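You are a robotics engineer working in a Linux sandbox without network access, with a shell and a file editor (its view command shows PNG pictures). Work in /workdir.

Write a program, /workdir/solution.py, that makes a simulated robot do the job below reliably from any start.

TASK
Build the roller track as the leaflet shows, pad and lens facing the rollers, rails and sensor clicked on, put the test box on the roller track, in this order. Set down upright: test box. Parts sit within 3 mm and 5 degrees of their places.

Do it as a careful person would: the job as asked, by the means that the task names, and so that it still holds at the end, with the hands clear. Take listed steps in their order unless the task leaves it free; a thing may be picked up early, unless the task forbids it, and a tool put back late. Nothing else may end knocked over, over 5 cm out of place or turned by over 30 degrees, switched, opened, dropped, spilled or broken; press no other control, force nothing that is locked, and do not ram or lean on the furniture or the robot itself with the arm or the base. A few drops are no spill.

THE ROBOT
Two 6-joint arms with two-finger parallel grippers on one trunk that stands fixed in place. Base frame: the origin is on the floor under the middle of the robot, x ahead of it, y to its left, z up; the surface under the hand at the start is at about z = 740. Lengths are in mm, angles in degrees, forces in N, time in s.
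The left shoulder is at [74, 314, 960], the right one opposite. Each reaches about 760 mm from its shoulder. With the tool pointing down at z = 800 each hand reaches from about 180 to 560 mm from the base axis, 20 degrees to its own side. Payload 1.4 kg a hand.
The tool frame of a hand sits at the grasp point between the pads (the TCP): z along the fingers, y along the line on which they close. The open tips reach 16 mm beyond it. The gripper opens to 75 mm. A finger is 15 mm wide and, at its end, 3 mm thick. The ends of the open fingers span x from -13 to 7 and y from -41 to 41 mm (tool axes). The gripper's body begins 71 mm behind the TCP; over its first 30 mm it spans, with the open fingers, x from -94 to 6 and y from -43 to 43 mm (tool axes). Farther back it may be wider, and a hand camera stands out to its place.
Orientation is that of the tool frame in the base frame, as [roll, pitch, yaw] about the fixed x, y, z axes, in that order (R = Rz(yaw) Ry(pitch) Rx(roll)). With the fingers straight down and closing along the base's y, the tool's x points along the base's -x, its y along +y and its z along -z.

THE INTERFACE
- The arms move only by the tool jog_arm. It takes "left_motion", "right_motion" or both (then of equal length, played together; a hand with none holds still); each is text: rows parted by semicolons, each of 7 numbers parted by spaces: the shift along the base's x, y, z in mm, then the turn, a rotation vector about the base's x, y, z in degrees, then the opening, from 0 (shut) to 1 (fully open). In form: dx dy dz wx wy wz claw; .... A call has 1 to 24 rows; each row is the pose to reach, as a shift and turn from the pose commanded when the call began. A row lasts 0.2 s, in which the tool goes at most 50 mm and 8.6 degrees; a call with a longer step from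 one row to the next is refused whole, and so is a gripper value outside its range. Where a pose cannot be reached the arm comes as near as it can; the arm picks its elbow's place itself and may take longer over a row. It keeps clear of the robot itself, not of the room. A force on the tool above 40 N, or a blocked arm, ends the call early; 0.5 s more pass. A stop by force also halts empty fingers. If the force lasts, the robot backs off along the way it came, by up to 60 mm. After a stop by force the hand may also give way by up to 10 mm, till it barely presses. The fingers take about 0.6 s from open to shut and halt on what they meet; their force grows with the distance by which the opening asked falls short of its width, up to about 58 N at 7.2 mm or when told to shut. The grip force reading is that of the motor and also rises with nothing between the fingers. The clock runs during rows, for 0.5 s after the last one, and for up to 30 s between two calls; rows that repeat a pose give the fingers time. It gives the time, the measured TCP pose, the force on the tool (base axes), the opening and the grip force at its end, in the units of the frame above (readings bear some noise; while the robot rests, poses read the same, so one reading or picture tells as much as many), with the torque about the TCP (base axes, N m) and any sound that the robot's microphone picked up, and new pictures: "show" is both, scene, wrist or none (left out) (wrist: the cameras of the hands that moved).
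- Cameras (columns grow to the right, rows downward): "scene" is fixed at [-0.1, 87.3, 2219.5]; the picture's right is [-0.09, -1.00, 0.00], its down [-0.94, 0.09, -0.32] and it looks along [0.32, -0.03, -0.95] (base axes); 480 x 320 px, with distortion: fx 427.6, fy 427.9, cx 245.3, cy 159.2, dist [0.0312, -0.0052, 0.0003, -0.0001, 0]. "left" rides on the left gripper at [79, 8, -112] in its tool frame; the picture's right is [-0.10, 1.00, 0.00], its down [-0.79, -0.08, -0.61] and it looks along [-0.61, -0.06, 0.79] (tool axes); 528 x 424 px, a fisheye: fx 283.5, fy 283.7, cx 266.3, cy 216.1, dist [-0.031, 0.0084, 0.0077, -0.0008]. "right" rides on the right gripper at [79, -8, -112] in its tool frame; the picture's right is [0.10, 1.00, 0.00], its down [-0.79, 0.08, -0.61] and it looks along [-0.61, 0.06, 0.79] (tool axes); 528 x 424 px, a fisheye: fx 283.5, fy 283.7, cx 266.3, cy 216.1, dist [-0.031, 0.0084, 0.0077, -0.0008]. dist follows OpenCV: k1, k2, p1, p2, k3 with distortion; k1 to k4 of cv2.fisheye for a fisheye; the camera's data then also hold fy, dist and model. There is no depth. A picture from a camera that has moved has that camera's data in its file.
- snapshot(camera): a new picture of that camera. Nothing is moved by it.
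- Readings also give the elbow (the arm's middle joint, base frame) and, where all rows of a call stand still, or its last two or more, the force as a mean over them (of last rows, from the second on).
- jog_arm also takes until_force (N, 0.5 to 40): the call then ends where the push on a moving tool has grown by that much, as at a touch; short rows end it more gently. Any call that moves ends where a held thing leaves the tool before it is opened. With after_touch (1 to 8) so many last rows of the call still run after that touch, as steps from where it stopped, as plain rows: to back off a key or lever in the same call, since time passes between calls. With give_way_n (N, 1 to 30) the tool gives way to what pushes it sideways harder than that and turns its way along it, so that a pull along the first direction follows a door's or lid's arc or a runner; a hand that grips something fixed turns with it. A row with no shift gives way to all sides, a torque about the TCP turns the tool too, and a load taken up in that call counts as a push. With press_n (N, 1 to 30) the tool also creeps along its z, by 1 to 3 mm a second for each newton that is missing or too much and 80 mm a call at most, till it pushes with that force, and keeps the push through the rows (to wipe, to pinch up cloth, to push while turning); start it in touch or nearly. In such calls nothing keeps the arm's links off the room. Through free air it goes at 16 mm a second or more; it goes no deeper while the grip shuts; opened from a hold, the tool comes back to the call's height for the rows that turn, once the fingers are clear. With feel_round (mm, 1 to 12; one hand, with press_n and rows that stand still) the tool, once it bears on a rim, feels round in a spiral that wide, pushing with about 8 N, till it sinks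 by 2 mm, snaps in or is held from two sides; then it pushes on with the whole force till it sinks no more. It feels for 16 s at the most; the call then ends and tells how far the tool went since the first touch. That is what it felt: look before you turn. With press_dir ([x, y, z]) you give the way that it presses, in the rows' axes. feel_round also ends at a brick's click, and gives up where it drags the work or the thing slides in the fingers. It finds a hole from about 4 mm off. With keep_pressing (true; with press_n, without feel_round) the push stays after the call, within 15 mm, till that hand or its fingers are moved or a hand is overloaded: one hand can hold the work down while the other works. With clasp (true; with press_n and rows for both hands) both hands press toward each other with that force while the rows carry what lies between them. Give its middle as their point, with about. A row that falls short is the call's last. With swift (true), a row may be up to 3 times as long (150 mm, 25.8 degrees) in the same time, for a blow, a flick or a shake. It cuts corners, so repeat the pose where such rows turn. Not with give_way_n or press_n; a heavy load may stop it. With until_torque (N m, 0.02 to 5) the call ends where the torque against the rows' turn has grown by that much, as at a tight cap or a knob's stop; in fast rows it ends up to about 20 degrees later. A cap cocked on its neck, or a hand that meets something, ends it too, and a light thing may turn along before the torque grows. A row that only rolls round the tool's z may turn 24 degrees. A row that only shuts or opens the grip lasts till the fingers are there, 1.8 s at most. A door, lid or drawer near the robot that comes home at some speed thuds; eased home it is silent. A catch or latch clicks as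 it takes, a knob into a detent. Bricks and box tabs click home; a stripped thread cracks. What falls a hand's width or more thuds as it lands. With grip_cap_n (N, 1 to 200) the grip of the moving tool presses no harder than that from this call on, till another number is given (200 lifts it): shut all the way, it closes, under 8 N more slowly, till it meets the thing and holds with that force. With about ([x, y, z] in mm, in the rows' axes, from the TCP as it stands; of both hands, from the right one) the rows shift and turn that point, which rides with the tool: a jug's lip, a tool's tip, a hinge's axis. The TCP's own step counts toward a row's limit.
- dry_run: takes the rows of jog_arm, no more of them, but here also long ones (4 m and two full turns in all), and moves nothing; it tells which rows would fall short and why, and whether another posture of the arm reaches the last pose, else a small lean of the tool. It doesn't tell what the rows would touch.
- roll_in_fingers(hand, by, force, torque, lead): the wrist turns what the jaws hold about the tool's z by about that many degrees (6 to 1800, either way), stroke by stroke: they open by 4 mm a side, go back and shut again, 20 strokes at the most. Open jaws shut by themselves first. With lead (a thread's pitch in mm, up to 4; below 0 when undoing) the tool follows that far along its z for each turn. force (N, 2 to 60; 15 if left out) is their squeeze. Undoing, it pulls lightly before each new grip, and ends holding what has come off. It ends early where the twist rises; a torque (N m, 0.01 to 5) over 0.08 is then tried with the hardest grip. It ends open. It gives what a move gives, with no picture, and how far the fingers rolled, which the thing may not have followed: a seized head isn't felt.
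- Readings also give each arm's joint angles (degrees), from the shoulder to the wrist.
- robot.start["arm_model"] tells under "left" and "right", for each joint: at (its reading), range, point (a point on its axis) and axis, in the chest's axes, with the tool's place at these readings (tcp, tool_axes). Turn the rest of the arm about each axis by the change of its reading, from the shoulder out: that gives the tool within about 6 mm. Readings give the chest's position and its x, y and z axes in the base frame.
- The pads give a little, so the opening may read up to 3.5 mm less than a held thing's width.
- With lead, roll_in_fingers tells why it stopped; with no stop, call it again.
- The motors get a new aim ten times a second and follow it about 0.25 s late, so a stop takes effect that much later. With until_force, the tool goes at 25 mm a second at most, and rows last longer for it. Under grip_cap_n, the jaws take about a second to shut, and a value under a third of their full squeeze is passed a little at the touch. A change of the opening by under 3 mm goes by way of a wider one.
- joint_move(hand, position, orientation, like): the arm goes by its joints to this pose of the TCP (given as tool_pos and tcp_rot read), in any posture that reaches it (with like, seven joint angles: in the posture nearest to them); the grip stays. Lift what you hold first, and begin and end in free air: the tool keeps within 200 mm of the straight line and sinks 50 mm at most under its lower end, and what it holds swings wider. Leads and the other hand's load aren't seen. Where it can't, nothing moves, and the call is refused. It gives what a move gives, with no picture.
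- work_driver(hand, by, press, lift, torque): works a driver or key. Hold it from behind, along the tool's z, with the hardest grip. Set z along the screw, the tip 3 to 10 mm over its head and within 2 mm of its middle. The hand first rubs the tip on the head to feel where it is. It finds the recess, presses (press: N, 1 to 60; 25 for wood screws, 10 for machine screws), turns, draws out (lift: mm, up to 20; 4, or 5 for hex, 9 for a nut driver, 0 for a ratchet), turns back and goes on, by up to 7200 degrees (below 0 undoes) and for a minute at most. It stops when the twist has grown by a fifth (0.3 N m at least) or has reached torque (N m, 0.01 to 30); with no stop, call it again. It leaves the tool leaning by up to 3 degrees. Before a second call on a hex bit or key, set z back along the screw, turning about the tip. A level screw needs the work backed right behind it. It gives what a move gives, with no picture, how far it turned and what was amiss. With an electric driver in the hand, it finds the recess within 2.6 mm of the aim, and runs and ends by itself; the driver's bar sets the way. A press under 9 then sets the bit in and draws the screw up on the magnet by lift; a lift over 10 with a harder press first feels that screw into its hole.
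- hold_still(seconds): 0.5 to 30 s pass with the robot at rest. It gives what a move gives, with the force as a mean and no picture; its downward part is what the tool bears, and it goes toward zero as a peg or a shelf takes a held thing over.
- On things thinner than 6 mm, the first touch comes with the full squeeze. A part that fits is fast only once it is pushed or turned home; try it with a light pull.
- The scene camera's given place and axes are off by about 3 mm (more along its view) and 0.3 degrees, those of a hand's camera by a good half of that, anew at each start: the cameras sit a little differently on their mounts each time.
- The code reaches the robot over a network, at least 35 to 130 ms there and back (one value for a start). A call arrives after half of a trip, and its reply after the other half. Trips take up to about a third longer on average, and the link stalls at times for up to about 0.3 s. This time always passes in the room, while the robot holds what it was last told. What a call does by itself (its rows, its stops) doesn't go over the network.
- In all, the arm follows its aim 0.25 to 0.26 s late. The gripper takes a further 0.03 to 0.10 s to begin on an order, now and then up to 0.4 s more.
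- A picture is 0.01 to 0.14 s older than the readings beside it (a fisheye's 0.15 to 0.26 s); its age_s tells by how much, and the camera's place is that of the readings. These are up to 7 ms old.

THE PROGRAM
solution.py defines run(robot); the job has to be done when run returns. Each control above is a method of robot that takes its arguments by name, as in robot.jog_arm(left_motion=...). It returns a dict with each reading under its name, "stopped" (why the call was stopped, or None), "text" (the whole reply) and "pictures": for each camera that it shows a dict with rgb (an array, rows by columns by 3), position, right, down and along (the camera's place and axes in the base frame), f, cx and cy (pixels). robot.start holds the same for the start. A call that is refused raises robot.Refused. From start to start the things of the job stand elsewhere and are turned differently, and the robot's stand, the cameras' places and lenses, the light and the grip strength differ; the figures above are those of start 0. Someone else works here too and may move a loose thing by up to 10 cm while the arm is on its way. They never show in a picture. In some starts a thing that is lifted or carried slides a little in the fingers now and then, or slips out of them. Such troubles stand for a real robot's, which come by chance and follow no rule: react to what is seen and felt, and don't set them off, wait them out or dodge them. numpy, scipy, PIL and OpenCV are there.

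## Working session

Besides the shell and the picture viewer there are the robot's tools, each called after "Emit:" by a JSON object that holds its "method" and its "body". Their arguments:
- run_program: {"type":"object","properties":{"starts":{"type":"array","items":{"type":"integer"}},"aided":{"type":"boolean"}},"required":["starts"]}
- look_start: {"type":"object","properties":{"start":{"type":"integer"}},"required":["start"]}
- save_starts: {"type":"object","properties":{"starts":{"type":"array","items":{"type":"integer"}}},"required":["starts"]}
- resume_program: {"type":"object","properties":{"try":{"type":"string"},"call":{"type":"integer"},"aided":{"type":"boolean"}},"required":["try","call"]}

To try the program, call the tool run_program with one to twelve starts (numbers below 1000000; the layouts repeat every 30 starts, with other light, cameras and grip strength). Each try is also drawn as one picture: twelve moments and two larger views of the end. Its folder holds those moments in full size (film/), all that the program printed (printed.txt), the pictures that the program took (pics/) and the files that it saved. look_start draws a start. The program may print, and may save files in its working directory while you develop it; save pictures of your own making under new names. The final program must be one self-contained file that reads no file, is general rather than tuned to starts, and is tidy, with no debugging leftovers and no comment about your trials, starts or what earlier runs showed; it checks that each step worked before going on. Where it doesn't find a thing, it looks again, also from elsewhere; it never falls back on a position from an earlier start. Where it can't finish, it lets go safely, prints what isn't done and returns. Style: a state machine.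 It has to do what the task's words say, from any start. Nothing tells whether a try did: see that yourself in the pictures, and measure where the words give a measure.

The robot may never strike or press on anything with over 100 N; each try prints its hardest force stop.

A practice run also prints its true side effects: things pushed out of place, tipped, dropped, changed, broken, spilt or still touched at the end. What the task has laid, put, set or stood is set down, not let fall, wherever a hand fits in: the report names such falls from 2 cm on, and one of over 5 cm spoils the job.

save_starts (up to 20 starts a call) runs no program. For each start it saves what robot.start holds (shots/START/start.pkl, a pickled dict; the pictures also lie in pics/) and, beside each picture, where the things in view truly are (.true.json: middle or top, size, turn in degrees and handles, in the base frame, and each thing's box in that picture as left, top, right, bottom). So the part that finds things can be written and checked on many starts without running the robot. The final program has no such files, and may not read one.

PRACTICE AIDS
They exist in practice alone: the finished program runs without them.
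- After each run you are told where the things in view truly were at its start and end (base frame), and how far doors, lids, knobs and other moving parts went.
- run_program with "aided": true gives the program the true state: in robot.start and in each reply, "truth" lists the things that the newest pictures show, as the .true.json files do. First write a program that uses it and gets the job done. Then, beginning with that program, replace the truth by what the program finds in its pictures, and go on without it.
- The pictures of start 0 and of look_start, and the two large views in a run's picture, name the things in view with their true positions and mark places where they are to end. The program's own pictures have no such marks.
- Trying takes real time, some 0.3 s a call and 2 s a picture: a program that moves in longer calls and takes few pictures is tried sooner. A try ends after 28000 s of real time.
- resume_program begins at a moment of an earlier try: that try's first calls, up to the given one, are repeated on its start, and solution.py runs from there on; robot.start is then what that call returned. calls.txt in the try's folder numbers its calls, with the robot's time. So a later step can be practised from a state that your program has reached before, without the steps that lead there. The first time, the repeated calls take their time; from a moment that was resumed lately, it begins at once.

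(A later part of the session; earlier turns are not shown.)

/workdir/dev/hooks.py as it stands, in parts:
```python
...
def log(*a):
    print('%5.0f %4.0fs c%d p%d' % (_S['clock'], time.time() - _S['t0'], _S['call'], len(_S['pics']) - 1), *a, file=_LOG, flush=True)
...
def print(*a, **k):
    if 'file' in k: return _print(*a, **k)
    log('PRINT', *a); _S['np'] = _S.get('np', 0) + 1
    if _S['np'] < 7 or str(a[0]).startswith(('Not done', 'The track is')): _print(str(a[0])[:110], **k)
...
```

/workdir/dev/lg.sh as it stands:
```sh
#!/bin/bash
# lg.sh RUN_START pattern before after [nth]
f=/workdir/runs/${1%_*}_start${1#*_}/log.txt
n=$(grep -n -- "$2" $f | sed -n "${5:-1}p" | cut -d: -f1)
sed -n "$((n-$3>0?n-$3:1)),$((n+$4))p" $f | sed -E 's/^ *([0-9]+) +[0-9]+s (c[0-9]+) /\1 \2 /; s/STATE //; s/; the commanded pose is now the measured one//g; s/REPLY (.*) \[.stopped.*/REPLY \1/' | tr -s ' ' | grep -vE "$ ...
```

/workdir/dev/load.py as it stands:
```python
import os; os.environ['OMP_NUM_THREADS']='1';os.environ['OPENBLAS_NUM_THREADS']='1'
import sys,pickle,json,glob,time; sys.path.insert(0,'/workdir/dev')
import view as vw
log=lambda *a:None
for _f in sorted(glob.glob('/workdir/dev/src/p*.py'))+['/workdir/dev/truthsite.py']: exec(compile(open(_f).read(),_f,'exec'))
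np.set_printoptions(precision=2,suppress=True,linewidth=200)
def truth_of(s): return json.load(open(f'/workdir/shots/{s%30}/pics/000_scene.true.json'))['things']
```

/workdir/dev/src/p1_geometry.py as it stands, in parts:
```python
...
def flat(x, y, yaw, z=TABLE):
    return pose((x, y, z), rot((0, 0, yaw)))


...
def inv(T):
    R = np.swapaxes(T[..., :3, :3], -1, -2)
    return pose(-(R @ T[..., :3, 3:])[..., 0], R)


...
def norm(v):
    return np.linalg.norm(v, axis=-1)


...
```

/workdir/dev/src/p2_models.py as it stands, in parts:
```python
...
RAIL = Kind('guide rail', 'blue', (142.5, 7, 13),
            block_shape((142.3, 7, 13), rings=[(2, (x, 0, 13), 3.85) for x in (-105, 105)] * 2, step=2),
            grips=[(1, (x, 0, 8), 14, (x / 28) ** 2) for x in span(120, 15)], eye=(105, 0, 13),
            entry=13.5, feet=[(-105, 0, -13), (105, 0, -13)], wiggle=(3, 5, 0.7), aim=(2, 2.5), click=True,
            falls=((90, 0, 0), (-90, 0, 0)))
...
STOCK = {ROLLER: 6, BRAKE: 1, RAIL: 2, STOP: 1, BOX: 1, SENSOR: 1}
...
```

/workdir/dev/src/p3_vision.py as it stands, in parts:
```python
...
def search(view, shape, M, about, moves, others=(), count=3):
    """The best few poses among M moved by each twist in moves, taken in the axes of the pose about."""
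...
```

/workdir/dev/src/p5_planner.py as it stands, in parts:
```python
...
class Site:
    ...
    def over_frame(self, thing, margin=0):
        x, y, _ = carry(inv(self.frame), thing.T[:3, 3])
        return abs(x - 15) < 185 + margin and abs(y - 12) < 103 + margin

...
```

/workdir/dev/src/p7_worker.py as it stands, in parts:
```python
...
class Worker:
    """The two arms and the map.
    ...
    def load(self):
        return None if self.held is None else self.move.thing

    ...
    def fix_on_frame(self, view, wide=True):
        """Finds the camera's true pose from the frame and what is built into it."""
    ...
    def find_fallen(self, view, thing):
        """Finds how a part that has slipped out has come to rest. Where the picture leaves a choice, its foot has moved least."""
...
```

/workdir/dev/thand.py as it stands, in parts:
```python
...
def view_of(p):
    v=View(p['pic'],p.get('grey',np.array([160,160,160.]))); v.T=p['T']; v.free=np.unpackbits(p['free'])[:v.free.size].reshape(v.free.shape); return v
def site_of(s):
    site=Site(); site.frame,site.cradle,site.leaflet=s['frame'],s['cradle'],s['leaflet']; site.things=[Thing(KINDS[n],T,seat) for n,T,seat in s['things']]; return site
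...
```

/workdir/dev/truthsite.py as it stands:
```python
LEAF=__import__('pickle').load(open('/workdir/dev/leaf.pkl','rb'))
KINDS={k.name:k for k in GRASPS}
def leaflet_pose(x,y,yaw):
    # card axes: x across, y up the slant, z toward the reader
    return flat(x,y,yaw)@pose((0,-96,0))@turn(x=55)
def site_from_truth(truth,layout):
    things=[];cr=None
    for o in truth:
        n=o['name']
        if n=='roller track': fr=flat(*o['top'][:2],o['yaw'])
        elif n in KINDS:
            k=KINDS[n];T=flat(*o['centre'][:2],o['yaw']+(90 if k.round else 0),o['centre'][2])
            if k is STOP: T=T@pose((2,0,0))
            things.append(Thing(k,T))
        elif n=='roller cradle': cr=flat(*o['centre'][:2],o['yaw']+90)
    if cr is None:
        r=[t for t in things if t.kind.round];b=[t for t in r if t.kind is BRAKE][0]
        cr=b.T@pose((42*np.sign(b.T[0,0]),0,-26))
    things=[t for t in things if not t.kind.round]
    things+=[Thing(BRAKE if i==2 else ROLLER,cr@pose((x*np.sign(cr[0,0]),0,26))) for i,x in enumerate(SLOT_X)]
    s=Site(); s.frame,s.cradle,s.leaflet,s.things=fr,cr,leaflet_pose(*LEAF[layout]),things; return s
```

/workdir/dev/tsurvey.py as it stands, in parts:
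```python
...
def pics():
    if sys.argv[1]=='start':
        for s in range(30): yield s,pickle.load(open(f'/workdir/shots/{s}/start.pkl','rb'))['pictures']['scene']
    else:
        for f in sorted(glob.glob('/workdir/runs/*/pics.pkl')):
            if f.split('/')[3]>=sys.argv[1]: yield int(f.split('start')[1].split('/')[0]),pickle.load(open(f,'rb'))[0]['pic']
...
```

```bash
cd /workdir/dev; W=200 ./lg.sh 028_136 "not seen in the hand" 8 30; cat pp.py; S=1 python3 pp.py 028_136:87 028_136:87:raw 028_136:92 028_136:86
```

```text
555 c360 p85 colour orange 0.96 43
555 c360 p85 grasp
560 c364 p86 fit n5988 0.64 of 563 [-2.1 0.1 -0.4 -0.3 0.2 0.2]
560 c364 p86 hover [ 2.3 0.5 -0.2 0.2 -0.1 -0.3]
562 c365 p86 down [-1.8 1. -0.4 -0.2 -0.1 -0.2]
565 c367 p86 bring
570 c371 p87 fit n412 0.25 of 114 [ 1.3 -1.8 1.9 0.2 -0.4 -0.2]
570 c371 p87 fit n412 0.36 of 119 [ 6.4 -3.1 0. 0.2 -1.7 -0.3]
570 c371 p87 PRINT bring: the photo sensor is not seen in the hand
570 c371 p87 recover
572 c372 p87 bring
576 c376 p88 fit n412 0.19 of 117 [ 1.4 -1. 1.2 0. -0.9 -0.1]
576 c376 p88 fit n412 0.32 of 118 [ 6.6 -3.3 0.4 0.2 -0. -0.3]
576 c376 p88 PRINT bring: the photo sensor is not seen in the hand
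576 c376 p88 recover
578 c377 p88 bring
581 c381 p89 fit n412 0.21 of 114 [ 1.6 -0.9 1.4 0. -0.3 -0.1]
581 c381 p89 fit n412 0.32 of 112 [ 4.8 -3.3 -2.6 0.1 0.4 -0.2]
581 c381 p89 PRINT bring: the photo sensor is not seen in the hand
581 c381 p89 recover
584 c382 p89 bring
589 c385 p90 fit n412 0.26 of 102 [-1.7 -1.4 -0.9 0.1 -0. -0.2]
589 c385 p90 fit n412 0.43 of 89 [-5.9 -3. -4.3 0.1 2. -0.1]
589 c385 p90 PRINT bring: the photo sensor is not seen in the hand
589 c385 p90 recover
592 c386 p90 bring
594 c389 p91 fit n412 0.29 of 102 [-2. -1.4 -0.9 0.1 -0.2 -0.2]
594 c389 p91 fit n412 0.43 of 89 [-5.4 -3.2 -4.7 0.1 3.3 -0.1]
594 c389 p91 PRINT bring: the photo sensor is not seen in the hand
594 c389 p91 recover
596 c390 p91 bring
598 c393 p92 fit n412 0.27 of 111 [ 0.4 -1.5 1. 0.2 -0.4 -0.2]
598 c393 p92 fit n412 0.45 of 128 [ 3.4 -3.2 6.3 0.2 0.1 -0.3]
598 c393 p92 colour orange 0.64 135
598 c393 p92 feet [ 0.3 3.7 39.2] turn [ 0.2 -0.1 -0.1]
598 c393 p92 align
598 c393 p92 set_down
603 c395 p92 release
606 c398 p92 verify
# pp.py run:pic[:colour] ... raw|overlay|colour map, env S scale, C crop (in rotated picture)
from load import *
s=float(os.environ.get('S',1)); crop=eval(os.environ.get('C','None')); ims=[]; cache={}
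for a in sys.argv[1:]:
    r,i,*c=a.split(':'); n,st=r.split('_')
    if r not in cache: cache[r]=pickle.load(open(f'/workdir/runs/{n}_start{st}/pics.pkl','rb'))
    p=cache[r][int(i)]; im=p['pic']['rgb']
    if c and c[0]!='raw':
        v=View(p['pic'],p.get('grey',None if p['cam']=='scene' else np.array([160,160,160.])))
        if 'T' in p: v.T=p['T']; v.free=np.unpackbits(p['free'])[:v.free.size].reshape(v.free.shape)
        im=np.dstack([colours(v)[k]*255 for k in (c*3)[:3]]).astype('u1')
    im=cv2.resize(im,None,fx=s,fy=s,interpolation=cv2.INTER_CUBIC)
    if not c:
      for k,f in enumerate(p['fits'][-int(os.environ.get('N',3)):]):
        for uv,w in zip(f['uv'],f['w']):
            cv2.circle(im,tuple(np.rint(((uv+.5)*s-.5)*16).astype(int).tolist()),10,((0,255,0),(0,255,255),(255,255,0))[k%3] if w>.5 else (255,0,0),-1,cv2.LINE_AA,4)
    if p['cam']!='scene': im=im[::-1,::-1]
    if crop: im=im[int(crop[1]*s):int(crop[3]*s),int(crop[0]*s):int(crop[2]*s)]
    im=np.ascontiguousarray(im); cv2.putText(im,a,(4,16),0,.55,(255,0,255),2); ims.append(im)
H=max(i.shape[0] for i in ims);W=max(i.shape[1] for i in ims)
ims=[np.pad(i,((0,H-i.shape[0]),(0,W-i.shape[1]),(0,0))) for i in ims]
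vw.save('/tmp/a.png',vw.grid(ims,min(len(ims),max(1,1600//W))))
```

View /tmp/a.png

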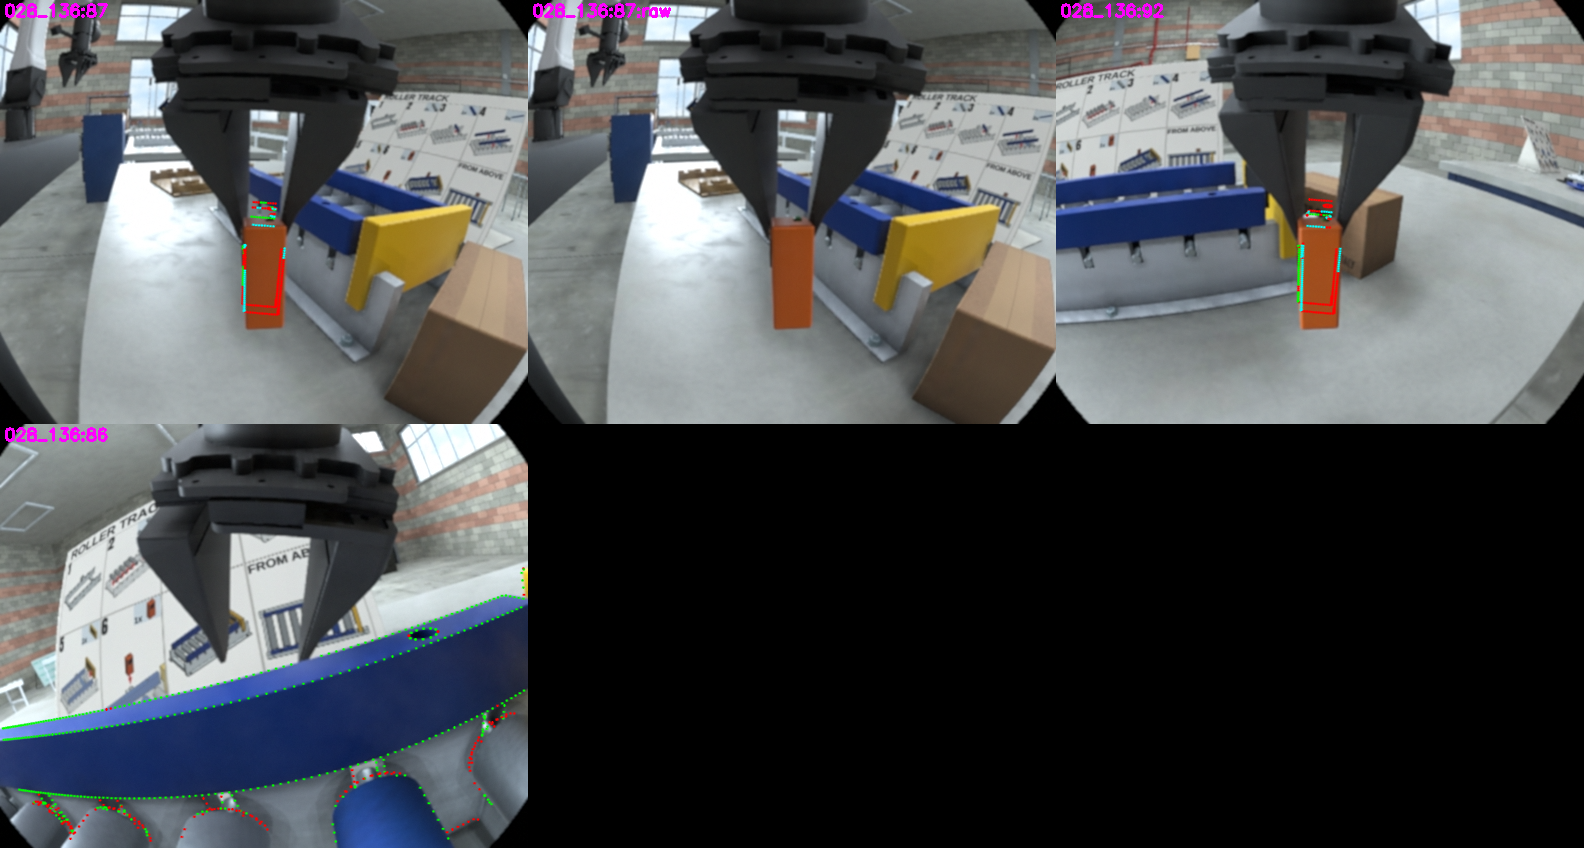

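```bash
cd /workdir/dev; cat thand.py; cat tfront.py; S=3 C='(190,150,340,350)' python3 pp.py 028_136:87 028_136:87:raw 028_136:92:raw
```

```text
from load import *
def view_of(p):
    v=View(p['pic'],p.get('grey',np.array([160,160,160.]))); v.T=p['T']; v.free=np.unpackbits(p['free'])[:v.free.size].reshape(v.free.shape); return v
def site_of(s):
    site=Site(); site.frame,site.cradle,site.leaflet=s['frame'],s['cradle'],s['leaflet']; site.things=[Thing(KINDS[n],T,seat) for n,T,seat in s['things']]; return site
if __name__=='__main__':
  name=sys.argv[1]
  for r in sys.argv[2:]:
    n,st=r.split('_'); P=pickle.load(open(f'/workdir/runs/{n}_start{st}/pics.pkl','rb')); first=None
    fr=[o for o in truth_of(int(st)) if o['name']=='roller track'][0]; F=flat(*fr['top'][:2],-90)
    for i,p in enumerate(P):
        s=p.get('state')
        if not s or s['held'] is None: first=None; continue
        if name not in s['things'][s['target']][0] or 'T0' not in p: continue
        k=KINDS[s['things'][s['target']][0]]; site=site_of(s); th=site.things[s['target']]
        if first is None: first=s['held']; held={}; cnt=0; print(r,i,'grasp z',inv(first)[:3,2],'y',inv(first)[:3,1])
        cnt+=1
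        if cnt>4: continue
        v=view_of(p); about=inv(p['mount']); tool=F@inv(s['frame'])@p['T']@about
        c=[np.array(o['centre']) for o in p['truth'] if o['name']==k.name]
        if not c: continue
        c=min(c,key=lambda c:norm(c-(tool@first)[:3,3]))
        others=[(site.model(site.frame,th)[0],inv(v.T)@site.frame)]
        err=lambda H:((tool@H)[:3,3]-c)@F[:3,:3]
        out=[err(first)]
        for j,sp in enumerate([(1,1,1,.5,.8,.5),(5,1.5,5,.5,5,.5)]):
            f=refine(v,k.shape,about@held.get(j,first),about@first,about,sp,others); held[j]=p['mount']@f.M
            out+=['|',err(held[j]),'%.1f %.2f'%(untwist(held[j]@inv(first))[4],f.share)]
        np.set_printoptions(precision=1,sign=' '); print('  ',i,*out)
from thand import *
def unmask(v,kind,held,mount,margin=5):
    P=carry(held,grid(*(np.linspace(-h,h,int(h/3)+2) for h in kind.half))); P=P[P[:,0]>FINGER_FRONT+3]
    v=copy.copy(v); v.free=v.free.copy()
    if len(P)>3:
        hull=cv2.convexHull(np.rint(np.clip(v.project(carry(inv(mount),P)),-2000,2000)).astype(np.int32))
        cv2.fillConvexPoly(v.free,hull,1); cv2.polylines(v.free,[hull],True,1,2*margin+1)
    return v
def est(view,kind,held,gripped,mount,others,wide,sp,a,b):
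    about=inv(mount); expected=about@gripped
    firm = best_fit(view, kind.shape, [about @ held], expected, about, sp, others)
    starts = [firm.M] + search(view, kind.shape, expected, about, SLIDES, others, 2 if wide else 1)
    slid = best_fit(view, kind.shape, starts, expected, about, (5, 1.5, 5, 0.5, 5, 0.5), others)
    better = slid.share > firm.share + a + b / (firm.count + 1)
    fit = slid if better and (slid.count > 0.7 * firm.count or not firm.good(0.45, 15)) else firm
    if fit.good(0.45,15):
        held=mount@fit.M; gripped=held if fit is slid else gripped
    return held,gripped
A=(1.3, 1, 1.3, 0.5, 0.8, 0.5);B=(2.2,1,2.2,.5,2,.5)
V=[(0,A,.08,8),(0,A,.03,3),(0,B,.08,8),(0,B,.04,4),(1,B,.04,4),(0,(4,1,4,.5,4,.5),.08,8)]
name=sys.argv[1]; np.set_printoptions(precision=1,sign=' ')
E=[]
for d in sorted(sum((glob.glob(f'/workdir/runs/{n}_start*') for n in sys.argv[2:]),[])):
    st=int(d.split('start')[1]); P=pickle.load(open(d+'/pics.pkl','rb')); first=None
    fr=[o for o in truth_of(st) if o['name']=='roller track'][0]; F=flat(*fr['top'][:2],-90)
    for i,p in enumerate(P):
        s=p.get('state')
        if not s or s['held'] is None: first=None; continue
        if name not in s['things'][s['target']][0] or 'T0' not in p or not p.get('truth') or norm(s['place'][:2,3]-s['frame'][:2,3])>200: continue
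        k=KINDS[s['things'][s['target']][0]]; site=site_of(s); th=site.things[s['target']]
        if first is None: first=s['held']; H=[(first,first)]*len(V); cnt=0
        cnt+=1
        if cnt>3: continue
        v=view_of(p); about=inv(p['mount']); tool=F@inv(s['frame'])@p['T']@about
        c=[np.array(o['centre']) for o in p['truth'] if o['name']==k.name]
        if not c: continue
        c=min(c,key=lambda c:norm(c-(tool@first)[:3,3]))
        others=[(site.model(site.frame,th)[0],inv(v.T)@site.frame)]
        err=lambda H:((tool@H@pose((-2*(k is STOP),0,0)))[:3,3]-c)@F[:3,:3]
        for j,(u,*par) in enumerate(V):
            H[j]=est(unmask(v,k,H[j][0],p['mount']) if u else v,k,*H[j],p['mount'],others,cnt==1,*par)
        if cnt>=2: E.append([err(h) for h,g in H])
E=np.array(E); pickle.dump(E,open('/tmp/E_'+name[:5]+'.pkl','wb')); print(name,len(E))
E=E[norm(E).min(1)<10]
np.set_printoptions(precision=2)
for j in range(len(V)): print('  ',V[j],'rms',np.sqrt((E[:,j]**2).mean(0)),'mean',E[:,j].mean(0),'p95',np.percentile(np.abs(E[:,j]),95,axis=0),'max',np.abs(E[:,j]).max(0))
```

View /tmp/a.png

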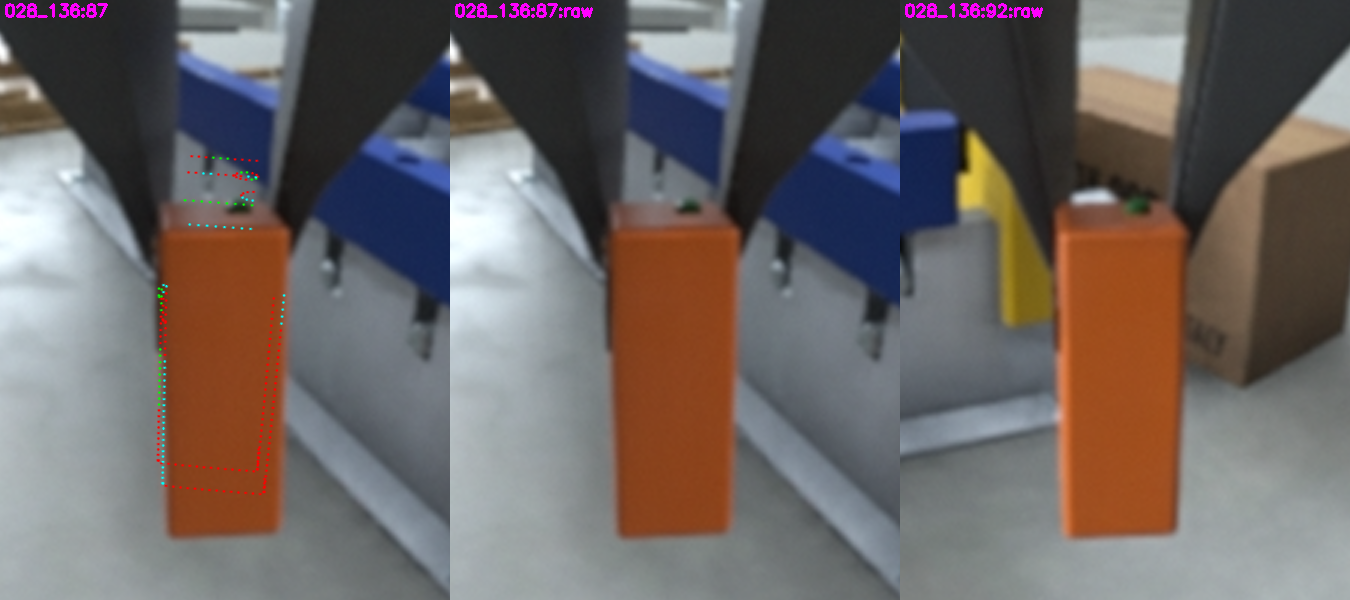

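```bash
cd /workdir/dev; X='colour|fit n' W=200 ./lg.sh 028_134 "grip is" 10 30; ls ../runs/028_start134; sed -n 250,260p ../runs/028_start134/calls.txt | cut -c1-400
```

```text
368 c247 p59 approach guide rail left seat [238.7 100.7 753. ] [381.7 10.7 811. ] tool [-0. -0.1 -1. ] [-0. -0.1 -1. ] grasp [-45. 0. 8.] [ 0.1 0. -1. ]
373 c250 p60 grasp
377 c254 p61 hover [-2.2 1.4 -2.8 -2. -0.2 0.3]
379 c255 p61 down [-2.3 1.6 -0.5 -0.1 -0.5 0.1]
381 c257 p61 PRINT grasp: the grip is 0.1 mm wide, not 14
381 c257 p61 recover
383 c259 p61 look_again
389 c263 p62 lie [ 0. -0. 1.] [260.1 104.4 754.9] 0.52 0.00 0.0 0.42
389 c263 p62 lie [ 0. -0. 1.] [260.1 104.4 754.8] 0.52 0.00 0.0 0.47
389 c263 p62 lie [ 1. -0.1 0. ] [267.5 105.1 745.6] 0.86 0.00 0.0 0.76
389 c263 p62 lie [-1. 0.1 -0. ] [267.3 105.1 745.9] 0.82 0.00 0.0 0.72
389 c263 p62 lie [-1. 0.1 -0. ] [267.3 105.1 745.9] 0.82 0.00 0.0 0.72
389 c263 p62 lie [ 1. -0.1 0. ] [267.5 105.1 745.6] 0.86 0.00 0.0 0.81
389 c263 p62 choose
389 c263 p62 righting 41.80200922565114
389 c263 p62 approach guide rail left via [267.5 105.1 747. ] [300. 0. 950.] tool [-0. -0.1 -1. ] [-0. -0.7 -0.7] grasp [50. 12. 0.] [-0.1 -1. 0. ]
calls.txt
film
film.png
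log.txt
pics
pics.pkl
printed.txt
solution.py
250 373.5 s snapshot
251 374.4 s dry_run
252 375.6 s jog_arm
253 376.6 s hold_still
254 376.7 s snapshot
255 378.7 s jog_arm
256 379.6 s jog_arm
257 381.2 s jog_arm
258 382.2 s jog_arm
259 383.3 s jog_arm
260 387.3 s jog_arm
```

```bash
cd /workdir/dev; cat load.py; cat ed.py; cat drop.py; cat topple.py; cat tfall.py
```

```text
import os; os.environ['OMP_NUM_THREADS']='1';os.environ['OPENBLAS_NUM_THREADS']='1'
import sys,pickle,json,glob,time; sys.path.insert(0,'/workdir/dev')
import view as vw
log=lambda *a:None
for _f in sorted(glob.glob('/workdir/dev/src/p*.py'))+['/workdir/dev/truthsite.py']: exec(compile(open(_f).read(),_f,'exec'))
np.set_printoptions(precision=2,suppress=True,linewidth=200)
def truth_of(s): return json.load(open(f'/workdir/shots/{s%30}/pics/000_scene.true.json'))['things']
def edit(p,*pairs):
    p='/workdir/dev/'+p if p.endswith('.py') else __import__('glob').glob(f'/workdir/dev/src/{p}_*.py')[0]
    s=open(p).read()
    for pair in pairs:
        if len(pair)==2:
            a,b=pair; assert s.count(a)>=1,(p,a); s=s.replace(a,b)
        else:
            a,z,b=pair; i=s.index(a); j=s.index(z,i+1) if z else len(s); s=s[:i]+b+s[j:]
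    open(p,'w').write(s)


# practice scenario: let each part go once near its seat
_align = Job.align
def _align2(self):
    m = self.move; t = m.thing
    if _S['start'] < 30000 or t.kind.round or m.seat is None or getattr(t, 'let', False): return _align(self)
    t.let = True; rnd = np.random.default_rng(_S['start'] * 7 + len([x for x in self.site.things if x.seat is not None]))
    T = self.tool_for(t.kind.entry + 25); off = rnd.normal(size=2) * 22
    A = displaced(T, (*off, 0, 0, 0, rnd.normal() * 6)); log('DROP', t.kind.name, off)
    self.arm.move(A, 20); self.arm.claw = (m.width + 7) / 75
    self.arm.aim_at(pose((*(-off * 0.7), 0)) @ self.arm.aim, 8); self.arm.set_opening(m.width + 14); self.arm.move(raised(self.arm.true(), 20))
    self.arm.opening = 0 if t.kind is BOX else self.arm.opening
    raise Trouble('dropped ' + t.kind.name)
_align2.__name__ = 'align'
Job.align = _align2


# practice scenario: knock one part over, then let the program stand it up again
_plan, _open = Job.plan, Arm.set_opening
def _code(): return (_S['start'] // 30) % 10 if _S['start'] >= 30000 else 0
def _plan2(self, kind, seats, loose):
    if not _code(): return _plan(self, kind, seats, loose)
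    k = [RAIL, STOP, SENSOR, BOX][(_code() - 1) % 4]
    if 'topple' not in _S:
        _S['topple'] = True
        t = max((t for t in loose if t.kind is k), key=lambda t: self.site.obstacles(t).distances(t.T[None, :3, 3], 0, slice(1, None)).min())
        ob = self.site.obstacles(without=t)
        return cheapest([(0, [Move(t, s, s, None)]) for s in [Stance(self.site, h, t, t.T, ob) for h in SIDE]])[0]
    if any(not upright(t.T) for t in loose if t.kind is k): return _plan(self, kind, seats, loose)
    _print('SCENARIO OVER', self.troubles)
Job.plan = _plan2
def _open2(self, opening, **k):
    _open(self, opening, **k)
    if opening or _S.get('topple') is not True: return
    _S['topple'] = False; j = _S['job']; t = j.move.thing; T = self.true(); held = inv(T) @ t.T
    hinge = np.cross(T[:3, 1], (0, 0, 1)); angle = {RAIL: 50, STOP: 40, SENSOR: 48, BOX: 52}[t.kind]
    wide = 75 if t.kind is BOX else j.move.opening
    opts = []
    for s in (1, -1):
        Q = displaced(t.T, np.r_[0, 0, 0, s * angle * hinge]) @ inv(held); b = gripper_balls(wide)
        low = min((carry(Q, b[:, :3])[:, 2] - b[:, 3]).min(), carry(Q @ held, t.kind.shape.points)[:, 2].min())
        Q = raised(Q, TABLE + 3 - low)
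        opts.append((j.site.obstacles(without=t).distances(*robot_balls(self.hand, Q[None], b), slice(1, None)).min().clip(-50, 10) + joint_room(self.hand, posture_of(self.hand, Q)).clip(-50, 10) + s * (1 if _code() < 5 else -1), Q))
    Q = max(opts, key=lambda o: o[0])[1]; log('TOPPLE', [o[0] for o in opts])
    self.move(raised(T, 30), 10); self.move(raised(Q, 25), 10); self.move(Q, 6); _open(self, wide)
    self.move(Q @ pose((0, 0, -60)), 10); self.move(raised(self.true(), 40), 20)
    j.held = inv(j.move.grasp); raise Trouble('toppled')
Arm.set_opening = _open2
# tfall.py run:pic ... : find_fallen offline against truth
import load
from thand import *
if os.environ.get('V'): load.log=print
class A:
    mount=None
    def anchor(s,v,T): v.T=T
def test(r,i,p,name=None,prior=None):
    s=p['state']; site=site_of(s); v=view_of(p); w=Worker.__new__(Worker); w.site=site; w.arm=A(); w.arm.mount=p['mount']; w.held=None; w.move=None
    th=site.things[s['target']] if name is None else min((t for t in site.things if t.kind.name==name),key=lambda t:norm(t.T[:2,3]-prior[:2]))
    v.T=p.get('T0',p['T'])
    if prior is not None: th.T=flat(*prior[:2],yaw_of(th.T),th.T[2,3])
    with suppress(Trouble): w.fix_on_frame(v)
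    fr=[o for o in truth_of(int(r.split('_')[1])) if o['name']=='roller track'][0]; F=flat(*fr['top'][:2],-90)@inv(site.frame)
    t0=time.time()
    try: w.find_fallen(v,th)
    except Trouble as e: print(r,i,e); return
    T=F@th.T; o=min((o for o in p['truth'] if o['name']==th.kind.name),key=lambda o:norm(np.array(o['centre'])-T[:3,3]))
    print(r,i,th.kind.name,'err',np.round(T[:3,3]-o['centre'],1),'z',o['centre'][2],'tilt %.0f/%d'%(np.degrees(np.arccos(min(1,T[2,2]))),o['tilt']),'yaw %.0f/%d'%(np.degrees(np.arctan2(T[1,0],T[0,0])),o['yaw']),'up',T[:3,2],th.sure,'%.1fs'%(time.time()-t0),flush=True)
if __name__=='__main__':
  for a in sys.argv[1:]:
    r,*ii=a.split(':'); n,st=r.split('_'); P=pickle.load(open(f'/workdir/runs/{n}_start{st}/pics.pkl','rb'))
    for i in ii:
        if r=='022_89': test(r,i,P[int(i)],'guide rail',np.array([430,100]))
        else: test(r,i,P[int(i)])
```

```bash
cd /workdir/dev; sed -n '/^def cast_about/,/^def rested/p' /tmp/src_023/p6_survey.py; sed -n '/def find_fallen/,/def find_offered/p' /tmp/src_023/p7_worker.py; cat tdrops.py; python3 tdrops.py 023 2>&1 | tail -70 | cut -c1-170
```

```text
def cast_about(view, kind, centre, unrest):
    """Rough poses, with their scores, of a part that has come to rest anyhow near a point.

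    Random poses are bred toward those that cover the patch of the part's colour and in which it can rest.
    """
    random, maps = np.random.default_rng(0), colours(view)
    chosen = random.permutation(len(kind.skin))[:200]
    skin, normals = np.clip(kind.skin * (1 + 1.5 / kind.half), -kind.half, kind.half)[chosen], kind.normals[chosen]
    image = np.maximum(maps[kind.colour], 0.4 * maps['dark']).astype(np.float32)
    image = cv2.GaussianBlur((image - 0.4) * view.free, (0, 0), 1.2)

    def cover(T):
        points = carry(T, skin)
        rays, uv = view.T[:3, 3] - points, view.pixels(points)
        areas = np.maximum((rays @ T[:, :3, :3] * normals).sum(-1), 0) / norm(rays) ** 3
        return (sample(image, uv) * view.sees(uv) * areas).sum(-1)

    herd = []
    for lie, (low, high, slant) in product(kind.lies[::2], ((0, 0, 0), (PLATE_TOP, PLATE_TOP, 0), (10, 60, 1))):
        places = (*centre[:2], TABLE) + random.uniform((-130, -130, low), (130, 130, high), (3000, 3))
        tilts = slant * kind.stride[3:] * random.normal(size=(3000, 3))
        T = pose(places, rot(random.uniform(0, 360, (3000, 1)) * (0, 0, 1))) @ lie @ pose(R=rot(tilts))
        covers = cover(T)
        best = np.argsort(-covers)[:100]
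        herd += list(T[best[np.argsort(0.01 * unrest(T[best]) * covers.max() - covers[best])[:4]]])
    herd = np.array(herd)
    usual = max(cover(herd).max(), 1e-9)
    for size in np.geomspace(1.0, 0.04, 30):
        steps = size * kind.stride * random.normal(size=(40, 6)) * (random.random((40, 6)) < 0.5)
        young = herd[:, None] @ twist(np.vstack([np.zeros(6), steps]))
        T = young.reshape(-1, 4, 4)
        scores = (cover(T) / usual - 0.008 / size ** 0.7 * np.maximum(unrest(T) - 2, 0)).reshape(len(herd), -1)
        herd = young[np.arange(len(herd)), scores.argmax(1)]
    return sorted(zip(scores.max(1), herd), key=lambda found: -found[0])


def rested(kind, T):
    def find_fallen(self, view, thing):
        """Finds how a part that has slipped out has come to rest. Where the picture leaves a choice, its foot has moved least."""
        site, kind, others, options = self.site, thing.kind, self.surroundings(view, thing), []
        foot, centre = grid([-1, 1], [-1, 1], [-1]) * kind.half, np.r_[thing.T[:2, 3], TABLE + 30]
        rest, unrest = view.without(known_blocks(site, thing)), unrest_meter(kind, centre, site.obstacles(thing))
        for lie, height in product(kind.lies, (0, ROLLER_TOP)[:1 + site.over_frame(thing, 60)]):
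            found, _ = find_block(rest, kind, (centre[:2], (130, 130)), raised(lie, height))
            for angle in range(0, 360, 90 if kind is SENSOR and upright(lie) else 180):
                T = displaced(found, (0, 0, 0, 0, 0, angle))
                fit = self.fit_standing(view, kind.shape, [pose((*centre[:2], T[2, 3]), T[:3, :3]), T], others)
                T = view.T @ fit.M
                if fit.good(0.5, 20) and colour_share(view, kind, T, others) > 0.4:
                    moved = norm((carry(T, foot) - carry(thing.T, foot))[:, :2]).mean()
                    lack = max(unrest(rested(kind, T)[None])[0] - 4, 0)
                    options.append((fit.share + mark_rating(view, kind, T, others) / 2 - min(moved, 40) / 400 - lack / 50, fit.M))
                    log('   lie', T[:3, 2], T[:3, 3], '%.2f %.2f %.1f %.2f' % (fit.share, mark_rating(view, kind, T, others), lack, options[-1][0]))
        if not options:
            raise Trouble(f'the {kind.name} is not where it fell')
        best, M = max(options, key=lambda option: option[0])
        thing.T = rested(kind, view.T @ M)
        self.arm.anchor(view, thing.T @ inv(M))
        axis = 0 if kind.front and upright(thing.T) else 2
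        thing.sure = not (kind.marks and any(rating > best - 0.15 and other[:3, axis] @ M[:3, axis] < 0.5 for rating, other in options))
        thing.fallen = not thing.sure

    def find_offered(self, view, thing):
from thand import *
import re
for d in sorted(glob.glob(f'/workdir/runs/{sys.argv[1]}_start*')):
    P=pickle.load(open(d+'/pics.pkl','rb')); st=int(d.split('start')[1]); L=open(d+'/log.txt').read().split('\n')
    fr=[o for o in truth_of(st) if o['name']=='roller track'][0]; F=flat(*fr['top'][:2],-90)
    for k,l in enumerate(L):
        m=re.search(r' p(\d+) PRINT (align: dropped|grasp: the grip is 0|.*left the tool)',l)
        if not m: continue
        i=int(m[1])+1; p=P[i]; s=p['state']; name=s['things'][s['target']][0]; T0=F@inv(s['frame'])@s['things'][s['target']][1]
        os_=[o for q in P[i:i+3] for o in q['truth'] if o['name']==name]
        prev=[o['centre'] for q in P[max(0,i-6):i] for o in q['truth'] if o['name']==name]
        o=next((o for o in os_ if all(norm(np.array(o['centre'])-c)>3 for c in prev)),os_[0])
        nxt=next((x for x in L[k+1:] if 'STATE approach' in x or 'no way' in x or 'END' in x or 'STATE judge' in x),'')
        j=int(re.search(r' p(\d+) ',nxt)[1]); 
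        b=re.search(r'(seat|via) \[([^\]]*)\]',nxt)
        bel=np.round(carry(inv(s['frame']),np.array(b[2].split(),float))) if b else nxt[22:60]
        print(st,i,name,'true',np.round(carry(inv(F),o['centre'])),'tilt',o['tilt'],'yaw',(o['yaw']+90+180)%360-180,'| views',j-i+1,b and b[1],bel)
30000 56 guide rail true [74. 80. 16.] tilt 0 yaw 0.0 | views 17 seat [ 120. -204.   13.]
30000 77 guide rail true [62. 80. 69.] tilt 92 yaw -11.0 | views 1 via [94. 85. 64.]
30003 57 guide rail true [  35. -179.    7.] tilt 90 yaw 161.0 | views 2 via [  35. -179.    7.]
30003 85 guide rail true [  39. -173.    7.] tilt 90 yaw 152.0 | views 1 via [ -56. -122.    7.]
30003 101 guide rail true [-27.  88.  48.] tilt 135 yaw 172.0 | views 1 via [ 37. 115.   7.]
30003 108 guide rail true [-70. 211.   7.] tilt 90 yaw 8.0 | views 1 via [-70. 214.   7.]
30005 63 guide rail true [-26. 131.  43.] tilt 74 yaw -38.0 | views 1 via [-15. 153.   7.]
30005 151 guide rail true [-22.  90.  59.] tilt 69 yaw 157.0 | views 1 None PRINT There is no way to place the gui
30009 56 guide rail true [15. 42. 69.] tilt 0 yaw -3.0 | views 1 seat [15. 43. 68.]
30009 67 guide rail true [  13. -115.   13.] tilt 0 yaw 2.0 | views 1 seat [  13. -115.   13.]
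30009 77 end stop true [249.  14.   8.] tilt 84 yaw 5.0 | views 2 via [249.  15.  11.]
30009 96 photo sensor true [ 18. 115.   9.] tilt 90 yaw -7.0 | views 4 None RINT There is no way to place the phot
30011 61 guide rail true [-13.  24.  63.] tilt 90 yaw -7.0 | views 1 via [-13.  24.  62.]
30011 81 guide rail true [ 10. -37.  70.] tilt 52 yaw 171.0 | views 1 via [ 11. -34.  59.]
30014 59 guide rail true [-16.  51.  71.] tilt 2 yaw 17.0 | views 1 None TATE judge
30014 69 guide rail true [ 36. -30.  69.] tilt 0 yaw -2.0 | views 1 seat [ 36. -30.  69.]
30014 79 end stop true [174. -19.  67.] tilt 33 yaw -1.0 | views 2 None RINT There is no way to place the end 
30017 64 guide rail true [ 5. 90. 55.] tilt 26 yaw -11.0 | views 1 via [ 1. 73. 67.]
30020 52 guide rail true [ 6. 61. 71.] tilt 1 yaw -38.0 | views 1 seat [ 6. 61. 70.]
30020 62 guide rail true [  6. -44.  63.] tilt 90 yaw -180.0 | views 1 via [  6. -44.  62.]
30020 83 end stop true [227.  -2.   9.] tilt 90 yaw -71.0 | views 1 None RINT There is no way to place the end 
30022 53 guide rail true [-3. 66. 71.] tilt 0 yaw 18.0 | views 1 None TATE judge
30022 65 guide rail true [ -20. -129.    7.] tilt 90 yaw 10.0 | views 1 via [ -20. -129.    7.]
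30022 84 end stop true [203. -19.   9.] tilt 90 yaw 5.0 | views 1 None RINT There is no way to place the end 
30026 59 guide rail true [-32.  40.  63.] tilt 90 yaw 1.0 | views 1 via [-32.  42.  61.]
30026 79 guide rail true [   8. -182.    7.] tilt 90 yaw -4.0 | views 1 via [   7. -182.    7.]
30026 97 end stop true [152.   3.  80.] tilt 16 yaw 0.0 | views 5 via [142.   6.  85.]
30026 117 photo sensor true [ 44. 145.   9.] tilt 90 yaw -141.0 | views 1 via [ 43. 144.  10.]
30026 139 test box true [-30. -13.  84.] tilt 90 yaw -176.0 | views 1 via [-30. -13.  82.]
30029 55 guide rail true [  8. 106.  50.] tilt 108 yaw -41.0 | views 1 seat [ 30. 135.  13.]
```

```bash
cd /workdir/dev; cat > tset.py <<'EOF'
# builds the set of pictures of fallen parts -> /tmp/fallset.pkl
from thand import *
import re
NP={len(k.shape.points):k for k in STOCK if not k.round}
out=[]
for d in sorted(glob.glob('/workdir/runs/0[2-9]*_start*')):
    if not os.path.exists(d+'/log.txt') or not os.path.exists(d+'/pics.pkl'): continue
    L=open(d+'/log.txt').read().split('\n'); cases={}; last=None
    for l in L:
        m=re.search(r' p(\d+) +fit n(\d+) ',l)
        if m and int(m[2]) in NP: last=NP[int(m[2])]
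        m=re.search(r' p(\d+) +(lie|FALLEN) ',l)
        if m and last: cases[int(m[1])]=last
    if not cases: continue
    P=pickle.load(open(d+'/pics.pkl','rb')); st=int(d.split('start')[1].split('_')[0]); r=os.path.basename(d).replace('_start','_')
    for i,k in cases.items():
        p=P[i]
        if not p.get('truth') or 'state' not in p: continue
        s=p['state']; t=s['target']
        if t is None or s['things'][t][0]!=k.name:
            c=[j for j,x in enumerate(s['things']) if x[0]==k.name and x[2] is None]
            if len(c)!=1: continue
            t=c[0]
        fr=[o for o in truth_of(st) if o['name']=='roller track'][0]; F=flat(*fr['top'][:2],-90)@inv(s['frame'])
        os_=[o for o in p['truth'] if o['name']==k.name and all(norm(np.array(o['centre'])-(F@x[1])[:3,3])>12 for j,x in enumerate(s['things']) if j!=t and x[0]==k.name)]
        if not os_: continue
        o=min(os_,key=lambda o:norm(np.array(o['centre'])-(F@s['things'][t][1])[:3,3]))
        out.append(dict(r=r,i=i,p={k_:v for k_,v in p.items() if k_!='fits'},t=t,F=F,o=o))
pickle.dump(out,open('/tmp/fallset.pkl','wb')); print(len(out))
import collections
print(collections.Counter((c['r'][:3],c['o']['name']) for c in out))
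for c in out:
    if min(abs(c['o']['tilt']-a) for a in (0,84,90,180))>3: print(c['r'],c['i'],c['o']['name'],c['o']['centre'],c['o']['tilt'],c['o']['yaw'])
print(out[0]['o'])
EOF
python3 tset.py
```

```text
107
Counter({('023', 'guide rail'): 61, ('023', 'end stop'): 12, ('023', 'photo sensor'): 6, ('022', 'guide rail'): 5, ('022', 'photo sensor'): 5, ('020', 'end stop'): 4, ('022', 'test box'): 4, ('028', 'end stop'): 3, ('023', 'test box'): 2, ('028', 'guide rail'): 2, ('020', 'guide rail'): 1, ('020', 'photo sensor'): 1, ('020', 'test box'): 1})
023_30003 101 guide rail [493.0, -14.0, 788.0] 135 82.0
023_30003 108 guide rail [492.0, -14.0, 788.0] 139 83.0
023_30005 63 guide rail [586.0, -65.0, 783.0] 74 -128.0
023_30005 67 guide rail [586.0, -65.0, 783.0] 74 -128.0
023_30005 71 guide rail [586.0, -65.0, 783.0] 74 -128.0
023_30005 75 guide rail [586.0, -65.0, 783.0] 74 -128.0
023_30005 79 guide rail [586.0, -65.0, 783.0] 74 -128.0
023_30005 83 guide rail [586.0, -65.0, 783.0] 74 -128.0
023_30005 87 guide rail [586.0, -65.0, 783.0] 74 -128.0
023_30005 91 guide rail [586.0, -65.0, 783.0] 74 -128.0
023_30005 95 guide rail [586.0, -65.0, 783.0] 74 -128.0
023_30005 99 guide rail [586.0, -65.0, 783.0] 74 -128.0
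023_30005 103 guide rail [586.0, -65.0, 783.0] 74 -128.0
023_30005 107 guide rail [586.0, -65.0, 783.0] 74 -128.0
023_30005 111 guide rail [586.0, -65.0, 783.0] 74 -128.0
023_30005 115 guide rail [586.0, -65.0, 783.0] 74 -128.0
023_30005 119 guide rail [586.0, -65.0, 783.0] 74 -128.0
023_30005 123 guide rail [586.0, -65.0, 783.0] 74 -128.0
023_30005 127 guide rail [586.0, -65.0, 783.0] 74 -128.0
023_30005 131 guide rail [586.0, -65.0, 783.0] 74 -128.0
023_30005 135 guide rail [586.0, -65.0, 783.0] 74 -128.0
023_30005 139 guide rail [586.0, -65.0, 783.0] 74 -128.0
023_30005 143 guide rail [586.0, -65.0, 783.0] 74 -128.0
023_30005 147 guide rail [586.0, -65.0, 783.0] 74 -128.0
023_30005 151 guide rail [545.0, -69.0, 799.0] 69 67.0
023_30011 81 guide rail [468.0, -1.0, 810.0] 52 81.0
023_30014 79 end stop [436.0, -165.0, 807.0] 33 -91.0
023_30014 80 end stop [436.0, -165.0, 807.0] 33 -91.0
023_30017 64 guide rail [595.0, -46.0, 795.0] 26 -101.0
023_30026 97 end stop [458.0, -193.0, 820.0] 16 -90.0
023_30026 98 end stop [458.0, -193.0, 820.0] 16 -90.0
023_30026 99 end stop [458.0, -193.0, 820.0] 16 -90.0
023_30026 100 end stop [458.0, -193.0, 820.0] 16 -90.0
023_30026 101 end stop [458.0, -193.0, 820.0] 16 -90.0
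023_30029 55 guide rail [511.0, 101.0, 790.0] 108 -131.0
023_30029 59 guide rail [511.0, 101.0, 790.0] 108 -131.0
023_30029 64 guide rail [511.0, 101.0, 790.0] 108 -131.0
023_30029 68 guide rail [511.0, 101.0, 790.0] 108 -131.0
023_30029 72 guide rail [511.0, 101.0, 790.0] 108 -131.0
023_30029 94 guide rail [512.0, 102.0, 790.0] 107 -131.0
023_30029 107 guide rail [512.0, 102.0, 790.0] 107 -131.0
{'name': 'guide rail', 'centre': [258.0, 99.0, 753.0], 'size': [286.0, 14.0, 26.0], 'yaw': -95.0, 'tilt': 0, 'foot_top_z': [740.0, 766.0]}
```

```bash
cd /workdir/dev; cat > tfall2.py <<'EOF'
# tfall2.py [old] [filter]: find_fallen on the set against truth
import load
from thand import *
from multiprocessing import Pool
if os.path.exists('exp.py') and 'old' not in sys.argv: exec(open('exp.py').read(),load.__dict__); 
if os.environ.get('V'): load.log=print
S=pickle.load(open('/tmp/fallset.pkl','rb'))
class A:
    mount=None
    def anchor(s,v,T): v.T=T
def test(c):
    cv2.setNumThreads(1)
    p,F,o=c['p'],c['F'],c['o']; s=p['state']; site=site_of(s); v=view_of(p); w=load.Worker.__new__(load.Worker); w.site=site; w.arm=A(); w.arm.mount=p['mount']; w.held=None; w.move=None
    th=site.things[c['t']]; v.T=p.get('T0',p['T'])
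    with suppress(Trouble): w.fix_on_frame(v)
    t0=time.time()
    try: w.find_fallen(v,th)
    except Trouble as e: return 'MISS %s %d %s tilt %d'%(c['r'],c['i'],e,o['tilt'])
    T=F@th.T; e=T[:3,3]-o['centre']; tilt=np.degrees(np.arccos(min(1,T[2,2]))); dt=abs(tilt-o['tilt'])
    if th.kind is RAIL or not th.sure: dt=min(dt,abs(180-tilt-o['tilt']))
    ok=norm(e[:2])<(7 if site.over_frame(th,100) else 14) and abs(e[2])<5 and dt<10
    return ('ok  ' if ok else 'BAD ')+'%s %d %s err %s z %.0f tilt %.0f/%d yaw %.0f/%d %s %.1fs'%(c['r'],c['i'],th.kind.name,np.round(e),o['centre'][2],tilt,o['tilt'],np.degrees(np.arctan2(T[1,0],T[0,0])),o['yaw'],th.sure,time.time()-t0)
f=[a for a in sys.argv[1:] if a not in('old','all')]
seen={}; C=[]
for c in S:
    k=(c['r'],tuple(np.round(np.array(c['o']['centre'])/8))); seen[k]=seen.get(k,0)+1
    if (not f and seen[k]<=4) or any(('%s:%d'%(c['r'],c['i']))==x or c['r']==x for x in f): C.append(c)
R=list(map(test,C)) if os.environ.get('V') else Pool(2).map(test,C,1)
for r in R:
    if f or 'all' in sys.argv or not r.startswith('ok'): print(r)
print(len(R),'ok',sum(r.startswith('ok') for r in R),'miss',sum(r.startswith('MISS') for r in R))
EOF
time python3 tfall2.py old
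```

```text
Still running in the background as job /tmp/bash_jobs.1000/470b7edcc1da (pid 10782).
```

```bash
top -bn1 | head -12; kill -- -$(cat /tmp/bash_jobs.1000/470b7edcc1da/pid); cd /workdir/dev; time timeout 100 env V=1 python3 tfall2.py old 023_30005:63 | tail -12
```

```text
top - 03:32:09 up 11:38,  0 users,  load average: 2.03, 1.90, 1.73
Tasks: 77 total, 3 running, 74 sleep, 0 d-sleep, 0 stopped, 0 zombie
%Cpu(s):100.0 us,  0.0 sy,  0.0 ni,  0.0 id,  0.0 wa,  0.0 hi,  0.0 si,  0.0 st 
MiB Mem :   3987.3 total,   3217.6 free,    613.0 used,    396.0 buff/cache     
MiB Swap:      0.0 total,      0.0 free,      0.0 used.   3374.3 avail Mem 

  PID USER      PR  NI    VIRT    RES    SHR S  %CPU  %MEM     TIME+ COMMAND
10786 agent     20   0  513524 183204  21944 R  93.2   4.5   8:21.38 python3.13
10787 agent     20   0  498040 167724  21944 R  93.2   4.1   8:14.24 python3.13
10808 agent     20   0    8484   5580   3320 R   4.7   0.1   0:00.01 top
    1 root      10 -10   69804  14632   9996 S   0.0   0.4   4:39.31 process_a+
    2 root      20   0       0      0      0 S   0.0   0.0   0:00.01 kthreadd
      colour blue 0.73 622
   lie [-0.88  0.48  0.02] [580.23 -47.06 806.7 ] 0.53 0.00 49.6 -0.56
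      colour blue 0.98 451
   lie [-0.88  0.47  0.  ] [611.04 -69.64 746.46] 0.57 0.00 5.1 0.37
      colour blue 0.99 449
   lie [ 0.88 -0.47 -0.01] [610.63 -70.86 746.31] 0.59 0.00 4.8 0.39
      colour blue 0.73 622
   lie [-0.88  0.48  0.02] [580.2  -46.89 806.84] 0.54 0.00 49.6 -0.56
      colour blue 0.73 622
   lie [ 0.88 -0.48 -0.02] [583.62 -43.42 804.75] 0.53 0.00 51.8 -0.60
BAD 023_30005 63 guide rail err [ 22. -11. -36.] z 783 tilt 90/74 yaw 61/-128 True 16.8s
1 ok 0 miss 0
real	0m20.795s
user	0m17.781s
sys	0m1.093s
```

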